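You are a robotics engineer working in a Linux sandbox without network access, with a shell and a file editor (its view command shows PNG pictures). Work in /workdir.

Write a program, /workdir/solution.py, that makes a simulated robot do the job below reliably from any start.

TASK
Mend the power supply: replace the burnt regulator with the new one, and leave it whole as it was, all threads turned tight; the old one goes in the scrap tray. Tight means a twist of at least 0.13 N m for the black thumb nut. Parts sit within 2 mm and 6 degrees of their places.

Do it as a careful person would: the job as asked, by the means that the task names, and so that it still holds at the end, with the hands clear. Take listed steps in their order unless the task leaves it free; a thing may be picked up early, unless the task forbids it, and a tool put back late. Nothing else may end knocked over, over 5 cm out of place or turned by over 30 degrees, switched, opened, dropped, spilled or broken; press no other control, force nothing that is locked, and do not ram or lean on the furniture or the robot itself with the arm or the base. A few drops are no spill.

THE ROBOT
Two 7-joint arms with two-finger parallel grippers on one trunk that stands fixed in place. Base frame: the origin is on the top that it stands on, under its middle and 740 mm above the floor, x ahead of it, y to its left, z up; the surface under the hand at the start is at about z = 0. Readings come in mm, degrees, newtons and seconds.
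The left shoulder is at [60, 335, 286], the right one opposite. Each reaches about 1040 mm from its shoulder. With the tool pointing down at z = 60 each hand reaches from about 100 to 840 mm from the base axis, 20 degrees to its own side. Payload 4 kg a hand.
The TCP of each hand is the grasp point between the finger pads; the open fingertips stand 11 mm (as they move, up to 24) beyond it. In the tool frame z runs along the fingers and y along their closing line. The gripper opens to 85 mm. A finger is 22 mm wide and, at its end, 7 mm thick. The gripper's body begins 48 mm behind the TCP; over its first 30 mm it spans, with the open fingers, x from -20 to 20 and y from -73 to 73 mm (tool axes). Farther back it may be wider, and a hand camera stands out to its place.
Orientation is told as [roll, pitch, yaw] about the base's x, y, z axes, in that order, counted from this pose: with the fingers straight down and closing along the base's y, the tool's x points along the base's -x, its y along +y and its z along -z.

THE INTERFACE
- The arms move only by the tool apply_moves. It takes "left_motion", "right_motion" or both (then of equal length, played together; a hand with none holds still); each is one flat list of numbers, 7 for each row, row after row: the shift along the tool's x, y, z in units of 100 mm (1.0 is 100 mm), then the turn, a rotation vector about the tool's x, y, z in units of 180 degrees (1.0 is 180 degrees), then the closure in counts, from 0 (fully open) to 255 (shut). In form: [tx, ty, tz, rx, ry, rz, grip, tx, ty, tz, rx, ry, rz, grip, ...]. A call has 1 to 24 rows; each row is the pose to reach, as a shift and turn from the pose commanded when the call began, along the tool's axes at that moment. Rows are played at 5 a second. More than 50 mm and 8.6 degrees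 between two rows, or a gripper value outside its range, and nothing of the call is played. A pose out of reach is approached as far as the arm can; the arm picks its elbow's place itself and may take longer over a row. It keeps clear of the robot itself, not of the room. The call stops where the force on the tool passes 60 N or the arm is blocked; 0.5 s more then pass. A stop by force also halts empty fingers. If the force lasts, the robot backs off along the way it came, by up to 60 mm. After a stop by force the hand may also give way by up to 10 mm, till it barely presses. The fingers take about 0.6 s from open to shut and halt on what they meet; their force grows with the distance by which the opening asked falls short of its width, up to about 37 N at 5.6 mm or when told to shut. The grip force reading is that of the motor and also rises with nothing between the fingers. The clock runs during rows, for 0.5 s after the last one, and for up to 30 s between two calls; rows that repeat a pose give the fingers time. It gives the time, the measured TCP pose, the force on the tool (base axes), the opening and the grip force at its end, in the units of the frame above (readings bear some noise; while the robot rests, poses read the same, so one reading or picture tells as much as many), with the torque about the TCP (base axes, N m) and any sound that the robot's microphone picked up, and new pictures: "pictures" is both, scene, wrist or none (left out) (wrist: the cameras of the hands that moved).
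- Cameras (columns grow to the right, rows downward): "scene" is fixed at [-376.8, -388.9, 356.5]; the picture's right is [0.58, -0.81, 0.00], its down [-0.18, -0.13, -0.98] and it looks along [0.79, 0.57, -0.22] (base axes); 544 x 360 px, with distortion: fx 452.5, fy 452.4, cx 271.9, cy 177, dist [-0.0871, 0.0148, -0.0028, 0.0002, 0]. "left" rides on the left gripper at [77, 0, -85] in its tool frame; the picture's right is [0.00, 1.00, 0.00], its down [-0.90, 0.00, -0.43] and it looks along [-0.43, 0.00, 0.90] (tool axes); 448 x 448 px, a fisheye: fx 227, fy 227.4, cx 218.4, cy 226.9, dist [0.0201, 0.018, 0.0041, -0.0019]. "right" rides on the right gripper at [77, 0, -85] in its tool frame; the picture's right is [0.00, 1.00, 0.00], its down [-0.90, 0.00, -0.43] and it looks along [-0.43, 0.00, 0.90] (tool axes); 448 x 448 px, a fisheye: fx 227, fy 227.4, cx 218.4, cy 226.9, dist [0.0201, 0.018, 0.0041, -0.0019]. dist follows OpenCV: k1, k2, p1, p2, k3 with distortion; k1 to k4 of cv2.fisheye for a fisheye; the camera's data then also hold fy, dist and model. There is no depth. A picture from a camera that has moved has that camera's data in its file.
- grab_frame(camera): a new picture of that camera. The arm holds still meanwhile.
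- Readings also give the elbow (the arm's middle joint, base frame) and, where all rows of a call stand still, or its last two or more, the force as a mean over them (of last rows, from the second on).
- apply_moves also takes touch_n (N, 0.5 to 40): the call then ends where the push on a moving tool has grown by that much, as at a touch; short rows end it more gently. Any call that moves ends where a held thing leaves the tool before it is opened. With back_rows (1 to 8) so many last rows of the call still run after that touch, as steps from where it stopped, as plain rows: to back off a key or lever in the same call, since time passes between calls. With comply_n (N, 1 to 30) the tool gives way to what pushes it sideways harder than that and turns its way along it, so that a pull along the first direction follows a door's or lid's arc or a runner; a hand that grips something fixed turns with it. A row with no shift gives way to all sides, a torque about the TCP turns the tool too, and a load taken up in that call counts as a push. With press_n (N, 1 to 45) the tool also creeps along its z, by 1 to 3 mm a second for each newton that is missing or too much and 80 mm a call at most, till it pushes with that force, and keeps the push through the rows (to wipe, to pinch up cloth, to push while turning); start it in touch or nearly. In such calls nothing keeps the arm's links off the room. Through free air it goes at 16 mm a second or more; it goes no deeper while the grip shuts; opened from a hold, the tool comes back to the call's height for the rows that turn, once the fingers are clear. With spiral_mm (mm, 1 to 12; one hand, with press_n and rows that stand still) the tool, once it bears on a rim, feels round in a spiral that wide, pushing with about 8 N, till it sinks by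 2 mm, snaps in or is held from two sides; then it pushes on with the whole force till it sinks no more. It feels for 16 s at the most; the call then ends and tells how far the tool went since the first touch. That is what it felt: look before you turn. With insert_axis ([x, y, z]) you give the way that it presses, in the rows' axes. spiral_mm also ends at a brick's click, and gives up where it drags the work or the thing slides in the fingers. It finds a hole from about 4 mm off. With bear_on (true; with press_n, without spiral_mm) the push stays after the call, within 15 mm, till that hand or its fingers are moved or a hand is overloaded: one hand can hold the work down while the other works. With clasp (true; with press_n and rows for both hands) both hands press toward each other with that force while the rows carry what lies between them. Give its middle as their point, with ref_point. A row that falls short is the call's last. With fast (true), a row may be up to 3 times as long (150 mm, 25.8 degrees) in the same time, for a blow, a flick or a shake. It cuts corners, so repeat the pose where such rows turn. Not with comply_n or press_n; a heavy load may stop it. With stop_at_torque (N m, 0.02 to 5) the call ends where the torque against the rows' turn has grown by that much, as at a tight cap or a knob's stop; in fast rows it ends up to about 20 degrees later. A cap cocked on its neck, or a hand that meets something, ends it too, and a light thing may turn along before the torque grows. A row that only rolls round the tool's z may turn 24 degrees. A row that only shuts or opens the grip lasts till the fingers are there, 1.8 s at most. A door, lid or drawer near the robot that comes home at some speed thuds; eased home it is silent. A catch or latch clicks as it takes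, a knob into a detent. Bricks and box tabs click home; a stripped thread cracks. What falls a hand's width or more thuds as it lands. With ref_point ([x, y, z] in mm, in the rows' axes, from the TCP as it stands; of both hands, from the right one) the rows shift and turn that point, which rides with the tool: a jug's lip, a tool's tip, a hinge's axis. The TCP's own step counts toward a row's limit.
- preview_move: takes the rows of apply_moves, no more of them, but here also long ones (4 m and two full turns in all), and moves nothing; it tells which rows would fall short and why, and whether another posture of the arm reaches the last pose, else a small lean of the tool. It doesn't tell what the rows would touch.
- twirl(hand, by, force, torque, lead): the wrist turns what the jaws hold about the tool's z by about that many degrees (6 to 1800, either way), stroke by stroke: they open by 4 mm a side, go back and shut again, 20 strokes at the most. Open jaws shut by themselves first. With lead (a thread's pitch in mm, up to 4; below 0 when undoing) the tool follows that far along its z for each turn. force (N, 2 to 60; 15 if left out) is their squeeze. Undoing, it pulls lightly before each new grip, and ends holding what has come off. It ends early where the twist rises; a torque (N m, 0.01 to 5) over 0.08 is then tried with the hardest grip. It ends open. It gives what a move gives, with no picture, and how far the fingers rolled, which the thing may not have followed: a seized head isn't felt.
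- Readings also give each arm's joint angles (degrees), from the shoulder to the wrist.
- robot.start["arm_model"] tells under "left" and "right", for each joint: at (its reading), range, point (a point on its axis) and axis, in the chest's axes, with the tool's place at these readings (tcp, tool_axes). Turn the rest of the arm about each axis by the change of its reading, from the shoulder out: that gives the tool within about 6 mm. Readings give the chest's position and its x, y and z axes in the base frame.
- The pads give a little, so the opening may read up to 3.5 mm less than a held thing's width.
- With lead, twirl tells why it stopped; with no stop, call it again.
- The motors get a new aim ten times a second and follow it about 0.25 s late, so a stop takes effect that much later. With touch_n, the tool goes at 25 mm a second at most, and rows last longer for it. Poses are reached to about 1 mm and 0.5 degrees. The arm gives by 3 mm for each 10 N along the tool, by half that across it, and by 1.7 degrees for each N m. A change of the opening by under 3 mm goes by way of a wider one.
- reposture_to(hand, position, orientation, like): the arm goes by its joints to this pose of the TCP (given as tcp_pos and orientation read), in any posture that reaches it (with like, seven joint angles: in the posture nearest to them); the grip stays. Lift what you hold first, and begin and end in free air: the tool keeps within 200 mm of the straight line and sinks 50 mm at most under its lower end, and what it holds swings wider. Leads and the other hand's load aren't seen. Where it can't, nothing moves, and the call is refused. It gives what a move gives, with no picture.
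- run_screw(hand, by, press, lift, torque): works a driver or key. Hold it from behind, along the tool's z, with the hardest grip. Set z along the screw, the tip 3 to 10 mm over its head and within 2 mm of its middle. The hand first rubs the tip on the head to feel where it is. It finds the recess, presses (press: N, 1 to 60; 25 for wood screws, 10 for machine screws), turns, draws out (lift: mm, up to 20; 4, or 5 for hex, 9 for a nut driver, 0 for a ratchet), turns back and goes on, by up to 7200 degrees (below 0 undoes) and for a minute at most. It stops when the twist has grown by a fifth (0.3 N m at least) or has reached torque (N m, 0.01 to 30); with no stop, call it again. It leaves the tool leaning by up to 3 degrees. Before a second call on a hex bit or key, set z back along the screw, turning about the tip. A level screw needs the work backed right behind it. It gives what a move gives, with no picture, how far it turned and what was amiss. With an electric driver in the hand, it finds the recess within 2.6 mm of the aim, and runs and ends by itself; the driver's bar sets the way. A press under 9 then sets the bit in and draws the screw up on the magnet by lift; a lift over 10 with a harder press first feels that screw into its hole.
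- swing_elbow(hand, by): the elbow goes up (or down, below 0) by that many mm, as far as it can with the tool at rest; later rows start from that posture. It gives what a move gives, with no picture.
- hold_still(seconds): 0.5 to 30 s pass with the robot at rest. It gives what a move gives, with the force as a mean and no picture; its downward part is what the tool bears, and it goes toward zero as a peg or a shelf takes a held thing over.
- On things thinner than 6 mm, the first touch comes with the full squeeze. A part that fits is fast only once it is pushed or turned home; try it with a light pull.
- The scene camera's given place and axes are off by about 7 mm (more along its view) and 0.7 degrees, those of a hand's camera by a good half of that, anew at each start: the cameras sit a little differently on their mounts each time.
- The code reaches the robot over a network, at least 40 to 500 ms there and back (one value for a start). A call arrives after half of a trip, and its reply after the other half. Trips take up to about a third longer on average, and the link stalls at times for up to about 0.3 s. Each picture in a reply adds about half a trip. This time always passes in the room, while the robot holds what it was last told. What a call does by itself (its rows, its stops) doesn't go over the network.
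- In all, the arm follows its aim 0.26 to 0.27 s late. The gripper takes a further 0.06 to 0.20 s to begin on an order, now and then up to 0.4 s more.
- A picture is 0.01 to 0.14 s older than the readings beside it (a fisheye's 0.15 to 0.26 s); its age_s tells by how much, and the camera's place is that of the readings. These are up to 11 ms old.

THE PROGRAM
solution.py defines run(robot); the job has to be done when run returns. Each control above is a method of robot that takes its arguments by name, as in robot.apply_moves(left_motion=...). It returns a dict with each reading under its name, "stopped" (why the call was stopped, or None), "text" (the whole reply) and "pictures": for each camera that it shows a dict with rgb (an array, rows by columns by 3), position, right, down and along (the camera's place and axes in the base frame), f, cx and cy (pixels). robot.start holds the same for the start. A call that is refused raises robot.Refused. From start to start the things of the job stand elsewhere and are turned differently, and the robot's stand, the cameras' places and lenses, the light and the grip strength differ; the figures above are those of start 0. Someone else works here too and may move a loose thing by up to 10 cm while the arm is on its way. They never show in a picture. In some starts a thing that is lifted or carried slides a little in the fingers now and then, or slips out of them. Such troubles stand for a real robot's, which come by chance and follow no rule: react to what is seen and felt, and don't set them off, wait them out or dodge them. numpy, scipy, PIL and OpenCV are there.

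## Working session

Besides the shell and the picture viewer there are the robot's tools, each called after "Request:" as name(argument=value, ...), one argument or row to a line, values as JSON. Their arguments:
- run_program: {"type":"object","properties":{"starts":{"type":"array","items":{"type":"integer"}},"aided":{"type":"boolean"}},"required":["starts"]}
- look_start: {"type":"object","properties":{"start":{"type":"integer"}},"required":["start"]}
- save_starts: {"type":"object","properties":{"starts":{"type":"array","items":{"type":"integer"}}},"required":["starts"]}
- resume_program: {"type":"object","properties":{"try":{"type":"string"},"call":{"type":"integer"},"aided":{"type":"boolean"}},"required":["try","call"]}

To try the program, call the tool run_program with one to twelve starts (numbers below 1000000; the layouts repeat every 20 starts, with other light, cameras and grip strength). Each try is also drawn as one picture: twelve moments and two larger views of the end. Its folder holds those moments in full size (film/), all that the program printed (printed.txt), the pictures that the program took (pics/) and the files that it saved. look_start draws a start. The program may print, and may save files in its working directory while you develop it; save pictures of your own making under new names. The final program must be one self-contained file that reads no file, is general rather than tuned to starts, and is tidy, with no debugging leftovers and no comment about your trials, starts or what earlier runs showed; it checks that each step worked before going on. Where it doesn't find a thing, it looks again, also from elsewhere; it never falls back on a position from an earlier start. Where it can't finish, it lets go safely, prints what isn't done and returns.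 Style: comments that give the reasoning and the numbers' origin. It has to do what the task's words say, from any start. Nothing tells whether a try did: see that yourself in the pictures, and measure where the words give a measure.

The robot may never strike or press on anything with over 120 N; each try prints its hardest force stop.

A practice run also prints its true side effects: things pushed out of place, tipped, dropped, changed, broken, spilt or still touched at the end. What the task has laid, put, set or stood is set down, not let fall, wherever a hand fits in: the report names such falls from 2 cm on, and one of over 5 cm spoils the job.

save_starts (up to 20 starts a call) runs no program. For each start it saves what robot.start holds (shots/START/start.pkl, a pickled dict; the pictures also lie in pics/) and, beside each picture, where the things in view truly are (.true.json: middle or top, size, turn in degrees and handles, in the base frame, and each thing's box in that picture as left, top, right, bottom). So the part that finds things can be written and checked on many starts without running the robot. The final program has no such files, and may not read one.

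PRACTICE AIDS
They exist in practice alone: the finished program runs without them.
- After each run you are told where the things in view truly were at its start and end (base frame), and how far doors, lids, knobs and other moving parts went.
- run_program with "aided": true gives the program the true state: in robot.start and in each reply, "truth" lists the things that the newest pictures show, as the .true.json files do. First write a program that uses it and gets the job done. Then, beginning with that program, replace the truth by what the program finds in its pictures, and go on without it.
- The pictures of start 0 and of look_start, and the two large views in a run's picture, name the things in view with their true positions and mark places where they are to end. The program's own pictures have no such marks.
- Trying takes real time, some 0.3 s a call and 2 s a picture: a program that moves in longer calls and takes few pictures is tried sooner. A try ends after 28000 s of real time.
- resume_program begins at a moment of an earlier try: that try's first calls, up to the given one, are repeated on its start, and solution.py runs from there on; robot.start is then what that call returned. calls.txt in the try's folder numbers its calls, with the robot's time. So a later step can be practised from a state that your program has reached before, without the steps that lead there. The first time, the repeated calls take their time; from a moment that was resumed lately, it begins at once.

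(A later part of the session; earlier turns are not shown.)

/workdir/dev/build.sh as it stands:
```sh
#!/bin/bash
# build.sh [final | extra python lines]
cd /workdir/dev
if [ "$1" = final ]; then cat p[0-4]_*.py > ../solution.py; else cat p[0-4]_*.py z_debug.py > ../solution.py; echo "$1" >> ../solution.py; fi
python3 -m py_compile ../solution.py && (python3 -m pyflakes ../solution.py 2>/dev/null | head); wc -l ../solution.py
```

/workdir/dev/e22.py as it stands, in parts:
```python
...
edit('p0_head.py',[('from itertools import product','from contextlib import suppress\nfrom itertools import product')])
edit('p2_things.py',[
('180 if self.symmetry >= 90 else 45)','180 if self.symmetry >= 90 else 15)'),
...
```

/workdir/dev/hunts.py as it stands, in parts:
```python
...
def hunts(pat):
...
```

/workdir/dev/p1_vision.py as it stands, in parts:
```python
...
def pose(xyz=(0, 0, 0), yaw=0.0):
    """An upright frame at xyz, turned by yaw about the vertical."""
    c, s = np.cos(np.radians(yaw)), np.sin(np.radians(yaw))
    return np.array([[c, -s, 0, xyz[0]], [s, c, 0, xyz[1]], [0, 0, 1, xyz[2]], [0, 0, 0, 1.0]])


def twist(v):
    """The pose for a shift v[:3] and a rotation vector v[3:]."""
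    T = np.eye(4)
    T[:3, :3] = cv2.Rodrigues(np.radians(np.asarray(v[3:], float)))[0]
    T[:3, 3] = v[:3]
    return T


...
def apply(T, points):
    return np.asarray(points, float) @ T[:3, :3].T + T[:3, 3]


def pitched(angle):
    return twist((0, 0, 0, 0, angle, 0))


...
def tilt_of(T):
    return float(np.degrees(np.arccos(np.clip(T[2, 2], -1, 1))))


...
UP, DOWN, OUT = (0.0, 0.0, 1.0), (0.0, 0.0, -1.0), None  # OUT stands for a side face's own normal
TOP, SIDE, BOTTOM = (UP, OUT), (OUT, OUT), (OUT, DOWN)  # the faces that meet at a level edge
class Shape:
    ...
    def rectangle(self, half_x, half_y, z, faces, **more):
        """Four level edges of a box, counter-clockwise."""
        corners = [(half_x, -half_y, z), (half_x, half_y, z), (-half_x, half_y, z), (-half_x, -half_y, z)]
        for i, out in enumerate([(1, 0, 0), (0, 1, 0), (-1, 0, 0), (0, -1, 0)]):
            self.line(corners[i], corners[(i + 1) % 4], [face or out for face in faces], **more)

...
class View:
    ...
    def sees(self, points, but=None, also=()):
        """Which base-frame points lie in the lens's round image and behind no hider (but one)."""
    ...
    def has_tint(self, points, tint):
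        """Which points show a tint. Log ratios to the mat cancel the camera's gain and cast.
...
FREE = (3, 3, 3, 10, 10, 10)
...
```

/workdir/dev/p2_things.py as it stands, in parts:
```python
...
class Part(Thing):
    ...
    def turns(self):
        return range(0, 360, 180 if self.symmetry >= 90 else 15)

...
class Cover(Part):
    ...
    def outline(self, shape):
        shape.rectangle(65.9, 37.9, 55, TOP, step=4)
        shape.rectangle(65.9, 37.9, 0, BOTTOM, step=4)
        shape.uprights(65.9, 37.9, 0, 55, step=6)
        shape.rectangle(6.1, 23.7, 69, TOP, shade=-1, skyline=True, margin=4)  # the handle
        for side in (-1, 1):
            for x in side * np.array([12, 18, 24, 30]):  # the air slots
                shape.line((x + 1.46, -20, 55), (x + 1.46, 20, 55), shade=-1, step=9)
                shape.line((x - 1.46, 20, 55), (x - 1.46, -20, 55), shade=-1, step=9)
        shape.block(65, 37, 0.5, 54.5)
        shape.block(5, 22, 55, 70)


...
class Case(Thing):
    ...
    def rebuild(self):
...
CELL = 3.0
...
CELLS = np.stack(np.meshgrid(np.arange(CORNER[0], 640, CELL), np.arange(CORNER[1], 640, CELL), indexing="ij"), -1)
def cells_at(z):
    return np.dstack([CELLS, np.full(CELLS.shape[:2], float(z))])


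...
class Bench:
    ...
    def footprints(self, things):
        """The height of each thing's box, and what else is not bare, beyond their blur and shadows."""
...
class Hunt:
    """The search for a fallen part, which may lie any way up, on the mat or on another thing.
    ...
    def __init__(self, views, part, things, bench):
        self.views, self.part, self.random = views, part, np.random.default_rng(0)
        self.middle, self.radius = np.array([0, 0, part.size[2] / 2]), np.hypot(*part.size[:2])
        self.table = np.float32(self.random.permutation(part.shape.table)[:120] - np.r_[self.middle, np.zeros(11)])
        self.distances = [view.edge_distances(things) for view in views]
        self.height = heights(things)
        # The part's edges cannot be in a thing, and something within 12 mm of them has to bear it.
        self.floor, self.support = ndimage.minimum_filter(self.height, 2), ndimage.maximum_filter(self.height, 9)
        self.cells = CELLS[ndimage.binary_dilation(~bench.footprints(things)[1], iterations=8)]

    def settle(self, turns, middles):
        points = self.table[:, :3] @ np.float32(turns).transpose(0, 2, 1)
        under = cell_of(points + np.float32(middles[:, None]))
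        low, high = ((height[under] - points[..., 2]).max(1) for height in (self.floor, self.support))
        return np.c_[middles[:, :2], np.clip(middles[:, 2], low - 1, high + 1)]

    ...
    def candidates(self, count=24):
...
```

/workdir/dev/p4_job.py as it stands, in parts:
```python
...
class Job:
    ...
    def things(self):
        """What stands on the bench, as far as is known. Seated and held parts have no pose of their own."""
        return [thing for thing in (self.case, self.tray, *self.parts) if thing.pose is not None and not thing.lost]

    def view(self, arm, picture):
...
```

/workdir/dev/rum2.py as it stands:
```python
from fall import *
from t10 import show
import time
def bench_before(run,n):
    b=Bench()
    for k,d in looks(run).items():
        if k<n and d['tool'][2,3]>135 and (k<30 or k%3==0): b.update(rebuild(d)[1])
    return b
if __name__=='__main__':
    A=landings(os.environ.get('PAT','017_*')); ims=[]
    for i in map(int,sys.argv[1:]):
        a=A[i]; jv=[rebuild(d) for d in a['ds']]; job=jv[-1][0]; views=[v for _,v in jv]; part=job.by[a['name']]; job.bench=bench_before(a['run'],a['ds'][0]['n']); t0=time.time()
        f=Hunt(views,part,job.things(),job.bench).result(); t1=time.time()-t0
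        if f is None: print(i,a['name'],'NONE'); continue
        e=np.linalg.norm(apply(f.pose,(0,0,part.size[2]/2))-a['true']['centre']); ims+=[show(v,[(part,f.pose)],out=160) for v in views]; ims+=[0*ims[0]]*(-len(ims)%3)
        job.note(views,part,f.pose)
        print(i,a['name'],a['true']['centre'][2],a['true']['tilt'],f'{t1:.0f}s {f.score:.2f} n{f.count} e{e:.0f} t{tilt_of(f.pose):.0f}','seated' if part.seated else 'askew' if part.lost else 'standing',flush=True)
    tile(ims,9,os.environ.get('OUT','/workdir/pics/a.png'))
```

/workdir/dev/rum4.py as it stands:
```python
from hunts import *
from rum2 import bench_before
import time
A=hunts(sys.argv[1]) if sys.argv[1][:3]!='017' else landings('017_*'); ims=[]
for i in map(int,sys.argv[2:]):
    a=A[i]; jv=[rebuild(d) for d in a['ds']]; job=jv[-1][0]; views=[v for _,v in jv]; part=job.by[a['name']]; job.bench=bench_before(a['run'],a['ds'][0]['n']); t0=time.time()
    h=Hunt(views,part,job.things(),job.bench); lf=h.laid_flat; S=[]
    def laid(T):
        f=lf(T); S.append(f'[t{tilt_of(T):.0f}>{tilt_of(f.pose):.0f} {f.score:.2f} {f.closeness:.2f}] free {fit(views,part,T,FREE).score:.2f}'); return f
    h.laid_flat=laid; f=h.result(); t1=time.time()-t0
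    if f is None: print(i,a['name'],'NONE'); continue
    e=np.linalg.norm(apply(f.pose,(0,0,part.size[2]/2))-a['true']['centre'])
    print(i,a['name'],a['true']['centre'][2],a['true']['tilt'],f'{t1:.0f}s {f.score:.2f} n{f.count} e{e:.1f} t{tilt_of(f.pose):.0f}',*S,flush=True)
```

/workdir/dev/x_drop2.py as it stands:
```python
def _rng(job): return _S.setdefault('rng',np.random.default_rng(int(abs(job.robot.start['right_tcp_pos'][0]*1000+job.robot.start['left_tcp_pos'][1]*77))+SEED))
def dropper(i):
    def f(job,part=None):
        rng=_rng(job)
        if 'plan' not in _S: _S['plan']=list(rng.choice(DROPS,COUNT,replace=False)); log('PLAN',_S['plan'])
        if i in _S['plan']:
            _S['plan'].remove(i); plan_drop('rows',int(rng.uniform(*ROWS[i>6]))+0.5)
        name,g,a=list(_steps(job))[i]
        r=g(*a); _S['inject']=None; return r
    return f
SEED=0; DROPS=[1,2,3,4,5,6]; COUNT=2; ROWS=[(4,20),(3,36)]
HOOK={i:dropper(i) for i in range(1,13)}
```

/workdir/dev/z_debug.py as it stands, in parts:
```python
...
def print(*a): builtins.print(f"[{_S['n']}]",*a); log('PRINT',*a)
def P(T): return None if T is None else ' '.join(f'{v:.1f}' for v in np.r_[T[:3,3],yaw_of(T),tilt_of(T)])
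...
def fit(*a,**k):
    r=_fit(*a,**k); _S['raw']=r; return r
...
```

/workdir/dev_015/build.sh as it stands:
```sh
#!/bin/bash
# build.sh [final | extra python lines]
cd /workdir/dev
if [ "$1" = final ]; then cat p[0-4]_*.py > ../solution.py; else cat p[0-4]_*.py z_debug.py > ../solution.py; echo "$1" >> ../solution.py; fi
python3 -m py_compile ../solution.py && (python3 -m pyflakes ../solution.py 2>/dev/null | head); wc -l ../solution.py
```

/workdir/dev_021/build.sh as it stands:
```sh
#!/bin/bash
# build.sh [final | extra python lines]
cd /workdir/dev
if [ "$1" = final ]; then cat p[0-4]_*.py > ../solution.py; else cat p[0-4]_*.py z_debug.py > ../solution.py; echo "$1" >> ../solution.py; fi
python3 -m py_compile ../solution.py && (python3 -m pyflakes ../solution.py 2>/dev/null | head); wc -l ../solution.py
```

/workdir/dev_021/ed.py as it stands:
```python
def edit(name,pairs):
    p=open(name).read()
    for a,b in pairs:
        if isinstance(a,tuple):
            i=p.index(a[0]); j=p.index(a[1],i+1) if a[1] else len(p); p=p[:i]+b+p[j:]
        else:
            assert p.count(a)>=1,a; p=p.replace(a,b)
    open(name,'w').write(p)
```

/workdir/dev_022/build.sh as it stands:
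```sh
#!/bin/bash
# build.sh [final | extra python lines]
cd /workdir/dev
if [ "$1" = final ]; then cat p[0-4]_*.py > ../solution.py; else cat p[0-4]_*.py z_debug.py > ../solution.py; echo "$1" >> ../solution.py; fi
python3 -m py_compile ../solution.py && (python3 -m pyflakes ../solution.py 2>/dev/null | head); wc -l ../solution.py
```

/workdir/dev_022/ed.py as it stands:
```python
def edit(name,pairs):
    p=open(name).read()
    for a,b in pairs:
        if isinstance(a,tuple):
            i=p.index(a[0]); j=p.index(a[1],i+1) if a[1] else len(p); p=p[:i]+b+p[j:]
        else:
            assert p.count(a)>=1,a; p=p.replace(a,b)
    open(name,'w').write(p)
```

View /workdir/pics/a.png

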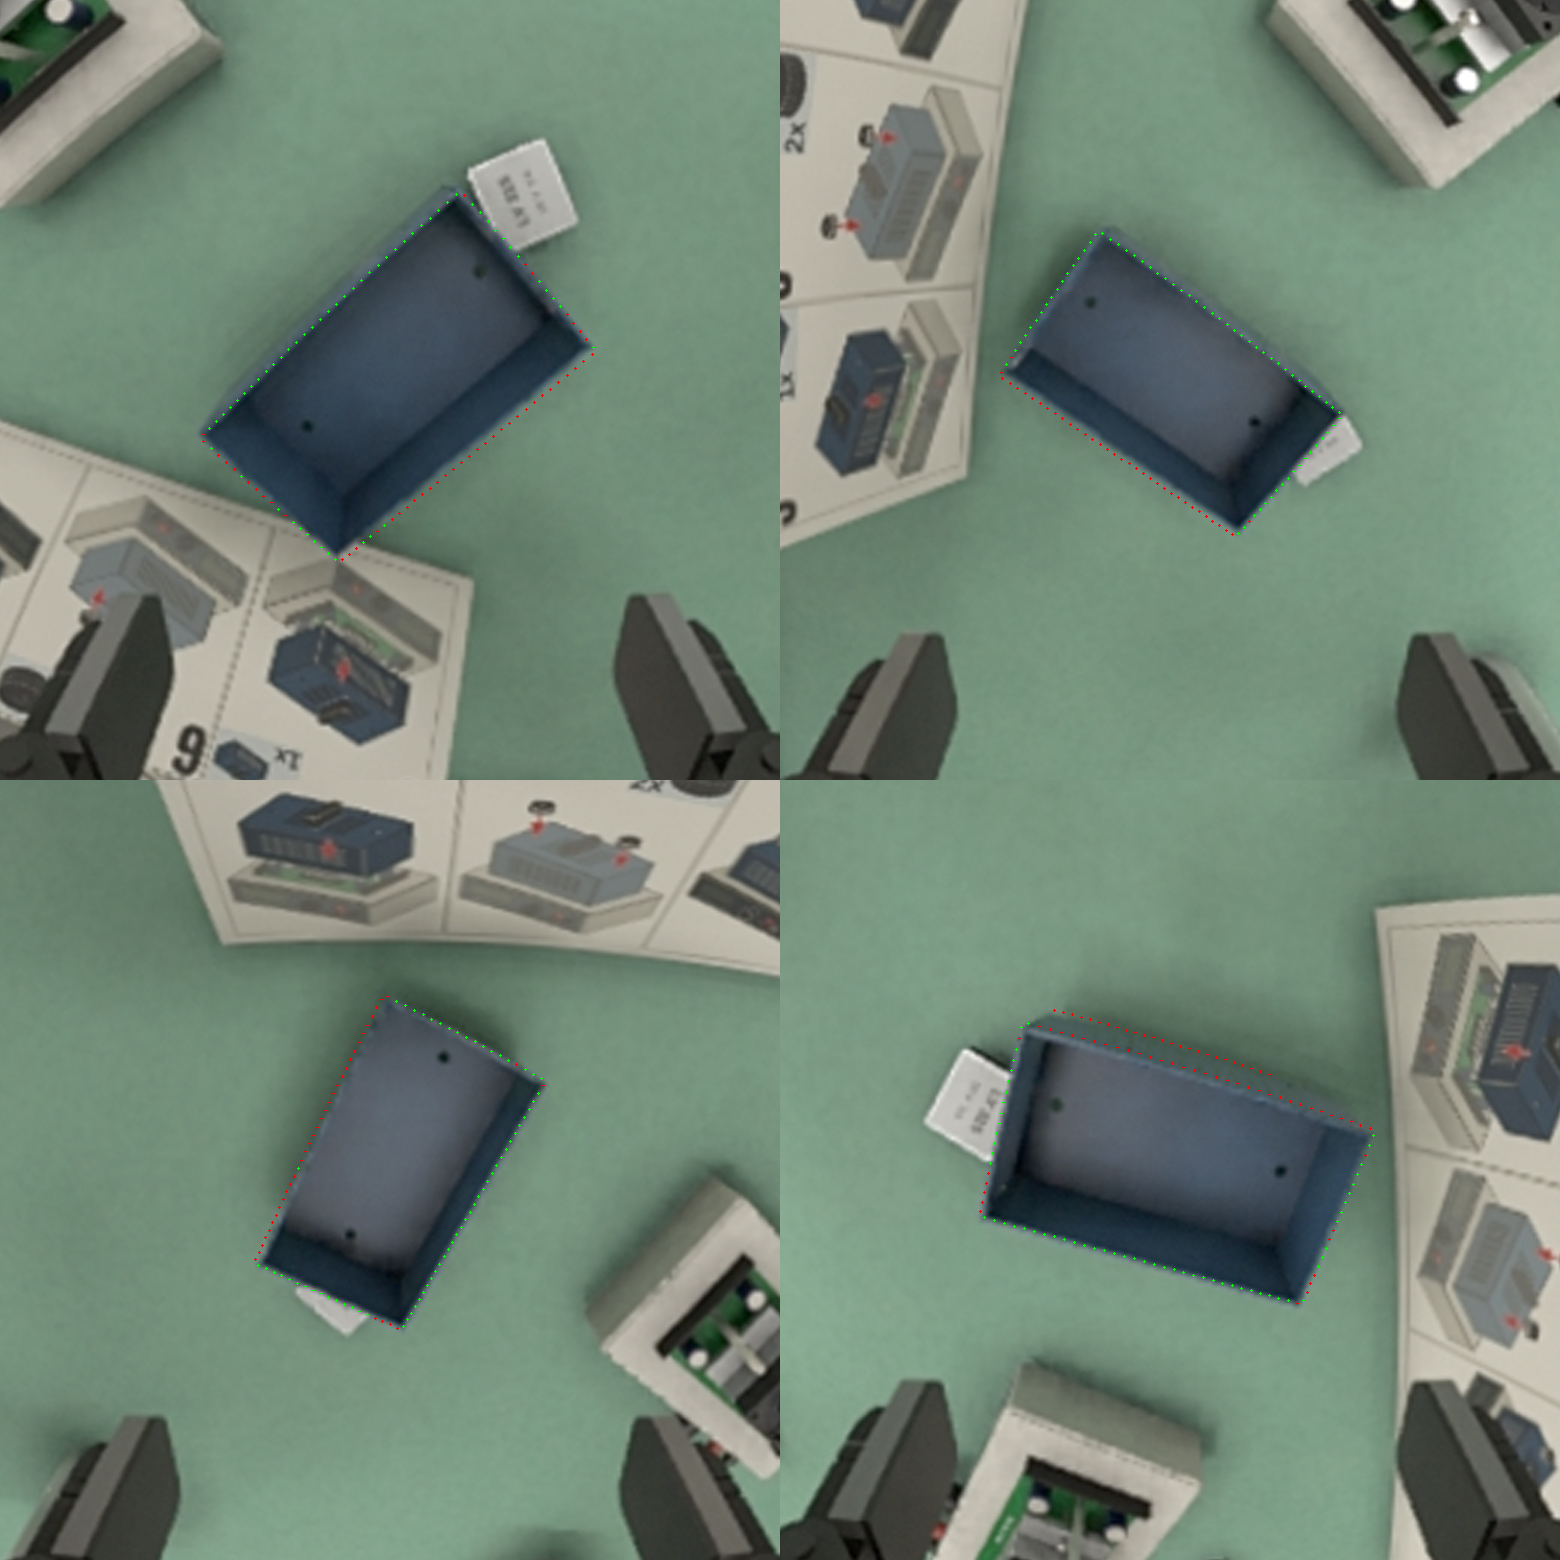

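```bash
cd /workdir/dev; export OMP_NUM_THREADS=1; cat > t15.py <<'E'
from hunts import *
for pat,i,T in (('024_start112',1,pose((344,168,72),163)@pitched(180)),('023_start106',0,pose((248,-152,72),-2)@pitched(180))):
  A=hunts(pat); a=A[i]; jv=[rebuild(d) for d in a['ds']]; job=jv[-1][0]; views=[v for _,v in jv]
  for w in (0,1.5,2,2.5,3,3.5):
    part=Cover()
    if w: part.shape.rectangle(65.9-w,37.9-w,0,(DOWN,DOWN),step=4,shade=-1)
    f=fit(views,part,T,(3,3,0,0,0,10)); f2=fit(views,part,T@twist((1,2,2,3,0,0)),FREE); print(w,round(f.score,2),round(f.closeness,2),P(f.pose),round(f2.score,2),P(f2.pose))
E
python3 t15.py
```

```text
0 0.56 0.46 [344.2, 170.2, 72.0, 162.6, 180.0] 0.68 [343.6, 168.6, 69.2, 162.5, 179.6]
1.5 0.35 0.3 [344.6, 170.3, 72.0, 162.5, 180.0] 0.39 [344.1, 169.4, 68.9, 162.4, 178.0]
2 0.35 0.3 [344.6, 170.4, 72.0, 162.5, 180.0] 0.41 [344.2, 169.8, 68.8, 162.3, 177.0]
2.5 0.35 0.3 [344.6, 170.4, 72.0, 162.5, 180.0] 0.42 [344.2, 169.9, 68.7, 162.3, 176.7]
3 0.34 0.3 [344.5, 170.4, 72.0, 162.5, 180.0] 0.38 [344.0, 169.4, 68.9, 162.4, 178.2]
3.5 0.34 0.29 [344.4, 170.3, 72.0, 162.5, 180.0] 0.39 [343.8, 169.1, 69.1, 162.4, 179.1]
0 0.6 0.47 [248.5, -151.1, 72.0, -1.6, 180.0] 0.71 [247.6, -152.3, 69.5, -1.5, 179.7]
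1.5 0.37 0.3 [249.0, -150.9, 72.0, -1.7, 180.0] 0.43 [248.1, -151.6, 69.8, -1.9, 178.9]
2 0.34 0.29 [249.1, -151.0, 72.0, -1.7, 180.0] 0.4 [248.9, -151.5, 69.9, -2.4, 178.0]
2.5 0.34 0.28 [249.1, -151.0, 72.0, -1.7, 180.0] 0.37 [248.9, -151.6, 69.9, -2.4, 178.1]
3 0.35 0.28 [249.0, -151.1, 72.0, -1.7, 180.0] 0.42 [248.0, -152.1, 69.6, -1.8, 179.5]
3.5 0.35 0.29 [249.0, -151.1, 72.0, -1.7, 180.0] 0.41 [248.0, -152.2, 69.6, -1.9, 179.5]
```

```bash
cd /workdir/dev; export OMP_NUM_THREADS=1; sed -i 's/shade=-1)/shade=1)/' t15.py; python3 t15.py
```

```text
0 0.56 0.46 [344.2, 170.2, 72.0, 162.6, 180.0] 0.68 [343.6, 168.6, 69.2, 162.5, 179.6]
1.5 0.63 0.5 [343.6, 168.9, 72.0, 162.6, 180.0] 0.64 [343.5, 169.0, 71.1, 162.6, 179.6]
2 0.6 0.49 [343.4, 168.8, 72.0, 162.6, 180.0] 0.62 [343.4, 168.7, 71.4, 162.6, 179.7]
2.5 0.53 0.4 [343.5, 168.6, 72.0, 162.6, 180.0] 0.54 [343.5, 168.5, 70.6, 162.6, 179.6]
3 0.43 0.32 [343.8, 168.4, 72.0, 162.8, 180.0] 0.52 [343.8, 168.3, 69.6, 162.6, 179.1]
3.5 0.33 0.28 [344.0, 168.5, 72.0, 163.1, 180.0] 0.46 [343.8, 168.0, 69.6, 162.7, 179.0]
0 0.6 0.47 [248.5, -151.1, 72.0, -1.6, 180.0] 0.71 [247.6, -152.3, 69.5, -1.5, 179.7]
1.5 0.64 0.47 [247.9, -151.8, 72.0, -1.6, 180.0] 0.67 [247.7, -152.3, 71.0, -1.6, 179.4]
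2 0.64 0.45 [247.7, -152.0, 72.0, -1.6, 180.0] 0.65 [247.6, -152.3, 71.1, -1.7, 179.7]
2.5 0.6 0.4 [247.5, -151.8, 72.0, -1.6, 180.0] 0.55 [247.5, -152.2, 70.8, -1.7, 179.9]
3 0.52 0.38 [247.3, -151.4, 72.0, -1.6, 180.0] 0.53 [247.4, -152.0, 70.3, -1.5, 179.6]
3.5 0.49 0.36 [247.4, -151.2, 72.0, -1.7, 180.0] 0.52 [247.4, -151.8, 70.3, -1.4, 179.2]
```

```bash
cd /workdir/dev; export OMP_NUM_THREADS=1; cat > e23.py <<'E'
from ed import edit
edit('p2_things.py',[
('''        shape.rectangle(65.9, 37.9, 0, BOTTOM, step=4)
''','''        shape.rectangle(65.9, 37.9, 0, BOTTOM, step=4)
        shape.rectangle(64.2, 36.2, 0, (DOWN, DOWN), shade=1, step=6)  # the inner edge of its rim
'''),
])
E
python3 e23.py; python3 rum4.py '024_start112' 0 1; ./build.sh "$(cat x_drop2.py; echo 'DROPS=[7,8,9,10,11,12]')"
```

```text
0 cover 36.0 180 32s 0.78 n760 e0.8 t180 [t179>180 0.78 0.55] free 0.74
1 cover 36.0 180 33s 0.35 n379 e386.3 t180 [t173>180 0.35 0.27] free 0.40
1891 ../solution.py
```

```bash
cd /workdir/dev; export OMP_NUM_THREADS=1; cat > t16.py <<'E'
from hunts import *
from rum2 import bench_before
import inspect
A=hunts(sys.argv[1]); a=A[int(sys.argv[2])]
jv=[rebuild(d) for d in a['ds']]; job=jv[-1][0]; views=[v for _,v in jv]; part=job.by[a['name']]; job.bench=bench_before(a['run'],a['ds'][0]['n'])
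h=Hunt(views,part,job.things(),job.bench); c=np.array(a['true']['centre']); T=pose((344,168,72),163)@pitched(180)
print('last pose',P(part.pose),'cells near',np.linalg.norm(h.cells-c[:2],axis=1).min())
om=h.merit; st=dict(g=None)
def merit(turns,middles,gains):
    r=om(turns,middles,gains)
    if st['g'] is not gains:
        st['g']=gains; st['true']=om(T[None,:3,:3],h.settle(T[None,:3,:3],c[None]),gains); print('stage true merit',st['true'],h.settle(T[None,:3,:3],c[None]),[v.has_tint(c[None],'dark') for v in views]); st['k']=0
    st['k']+=1; near=(np.linalg.norm(middles-c,axis=1)<12)&(turns[:,2,2]<-0.95)
    if st['k'] in(1,2,5,16,26,41): print(st['k'],len(r),'best',r.max().round(1),'near',near.sum(),r[near].max().round(1) if near.any() else None)
    return r
h.merit=merit
for C in h.candidates():
    f=fit(views,part,C,FREE,reaches=(3,2.5)); m=apply(f.pose,[h.middle]); print(m.round(0),round(tilt_of(f.pose)),round(f.score,2),f.count,(h.settle(f.pose[None,:3,:3],m)-m)[0,2].round(1))
E
python3 t16.py 024_start112 1
```

```text
last pose [346.4, 93.3, 133.3, -30.0, 0.2] cells near 25.079872407968907
stage true merit [83.07046136] [[344. 168.  34.]] [array([ True]), array([ True]), array([ True]), array([ True])]
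1 1000 best 23.1 near 0 None
2 1000 best 21.5 near 0 None
5 1000 best 22.8 near 0 None
16 1000 best 20.3 near 0 None
26 1000 best 28.4 near 0 None
41 1000 best 24.5 near 0 None
stage true merit [81.8168595] [[344. 168.  34.]] [array([ True]), array([ True]), array([ True]), array([ True])]
1 1000 best 37.4 near 0 None
2 1000 best 34.2 near 0 None
5 1000 best 38.5 near 0 None
16 1000 best 38.2 near 0 None
26 1000 best 43.9 near 0 None
stage true merit [72.68333556] [[344. 168.  34.]] [array([ True]), array([ True]), array([ True]), array([ True])]
1 1000 best 38.3 near 0 None
2 300 best 31.0 near 0 None
5 300 best 35.7 near 0 None
16 300 best 36.8 near 0 None
26 300 best 36.6 near 0 None
41 300 best 33.4 near 0 None
stage true merit [47.75322879] [[344. 168.  34.]] [array([ True]), array([ True]), array([ True]), array([ True])]
1 300 best 25.3 near 0 None
2 100 best 23.9 near 0 None
5 100 best 25.0 near 0 None
16 100 best 23.6 near 0 None
26 100 best 27.3 near 0 None
41 100 best 25.9 near 0 None
[[327. 174.  34.]] 179 0.4 721 0.0
[[397. 152.  34.]] 179 0.3 707 0.0
[[479. 225.  67.]] 87 0.26 666 2.0
[[308. 150.  34.]] 180 0.27 740 -0.3
[[379. 187.  34.]] 177 0.25 688 0.0
[[390. 149.  41.]] 81 0.33 452 1.2
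[[382. 169.  38.]] 100 0.39 532 3.4
[[485. 209.  66.]] 95 0.38 663 1.0
[[315. 186.  55.]] 94 0.35 507 -0.1
[[389. 187.  34.]] 164 0.19 754 3.2
[[477. 229.  70.]] 90 0.34 580 0.6
[[479. 205.  45.]] 89 0.28 673 -3.0
[[-16.   9.  67.]] 33 0.31 341 0.0
[[388. 150.  47.]] 80 0.29 416 0.0
[[326. 182.  43.]] 107 0.35 562 9.9
[[394. 152.  45.]] 8 0.2 842 0.0
[[310. 179.  50.]] 5 0.23 853 1.0
[[478. 214.  66.]] 91 0.3 610 0.1
[[496. 210.  48.]] 127 0.39 443 0.0
[[331. 141.  38.]] 177 0.18 688 -3.6
[[ 1. -2. 46.]] 24 0.29 425 3.7
[[  1. -10.  34.]] 173 0.39 345 0.0
[[-44. -24.  41.]] 92 0.2 397 0.0
[[469. 222.  73.]] 98 0.23 393 0.0
```

```bash
cd /workdir/dev; export OMP_NUM_THREADS=1; cat > e24.py <<'E'
from ed import edit
edit('p2_things.py',[
('''        self.cells = CELLS[ndimage.binary_dilation(~bench.footprints(things)[1], iterations=8)]
''','''        # It lies on a known thing or beside some bare mat, not among the bench's other clutter.
        bare = np.any([view.sees(cells_at(0)) & view.has_tint(cells_at(0), "mat") for view in views], 0)
        aside = CELL * ndimage.distance_transform_edt(bench.footprints(things)[1] & ~bare)
        self.cells = CELLS[aside < part.size[1] + 10]
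'''),
])
E
python3 e24.py; python3 rum4.py '024_*' 15 16 3 6 20 30 33 28 | cut -c1-100
```

```text
15 cover 36.0 180 33s 0.78 n760 e0.8 t180 [t179>180 0.78 0.55] free 0.75
16 cover 36.0 180 33s 0.59 n721 e1.0 t180 [t180>180 0.59 0.49] free 0.64
3 heat sink 25.0 90 35s 0.75 n232 e0.9 t90 [t84>90 0.75 0.67] free 0.66
6 heat sink 72.0 27 35s 0.86 n613 e0.9 t27 [t27>0 0.46 0.36] free 0.86
20 first nut 11.0 90 29s 0.77 n126 e0.8 t90 [t88>90 0.77 0.63] free 0.71 [t92>90 0.62 0.53] free 0.6
30 second nut 11.0 90 24s 0.80 n120 e0.7 t90 [t88>90 0.80 0.65] free 0.82 [t92>90 0.69 0.57] free 0.
33 fan 25.0 90 32s 0.78 n326 e0.6 t90 [t89>90 0.78 0.59] free 0.79
28 burnt regulator 7.0 0 33s 0.98 n306 e0.9 t0 [t2>0 0.98 0.81] free 0.98
```

```bash
cd /workdir/dev; ./build.sh "$(cat x_drop2.py; echo 'DROPS=[7,8,9,10,11,12]')"
```

```text
1894 ../solution.py
```

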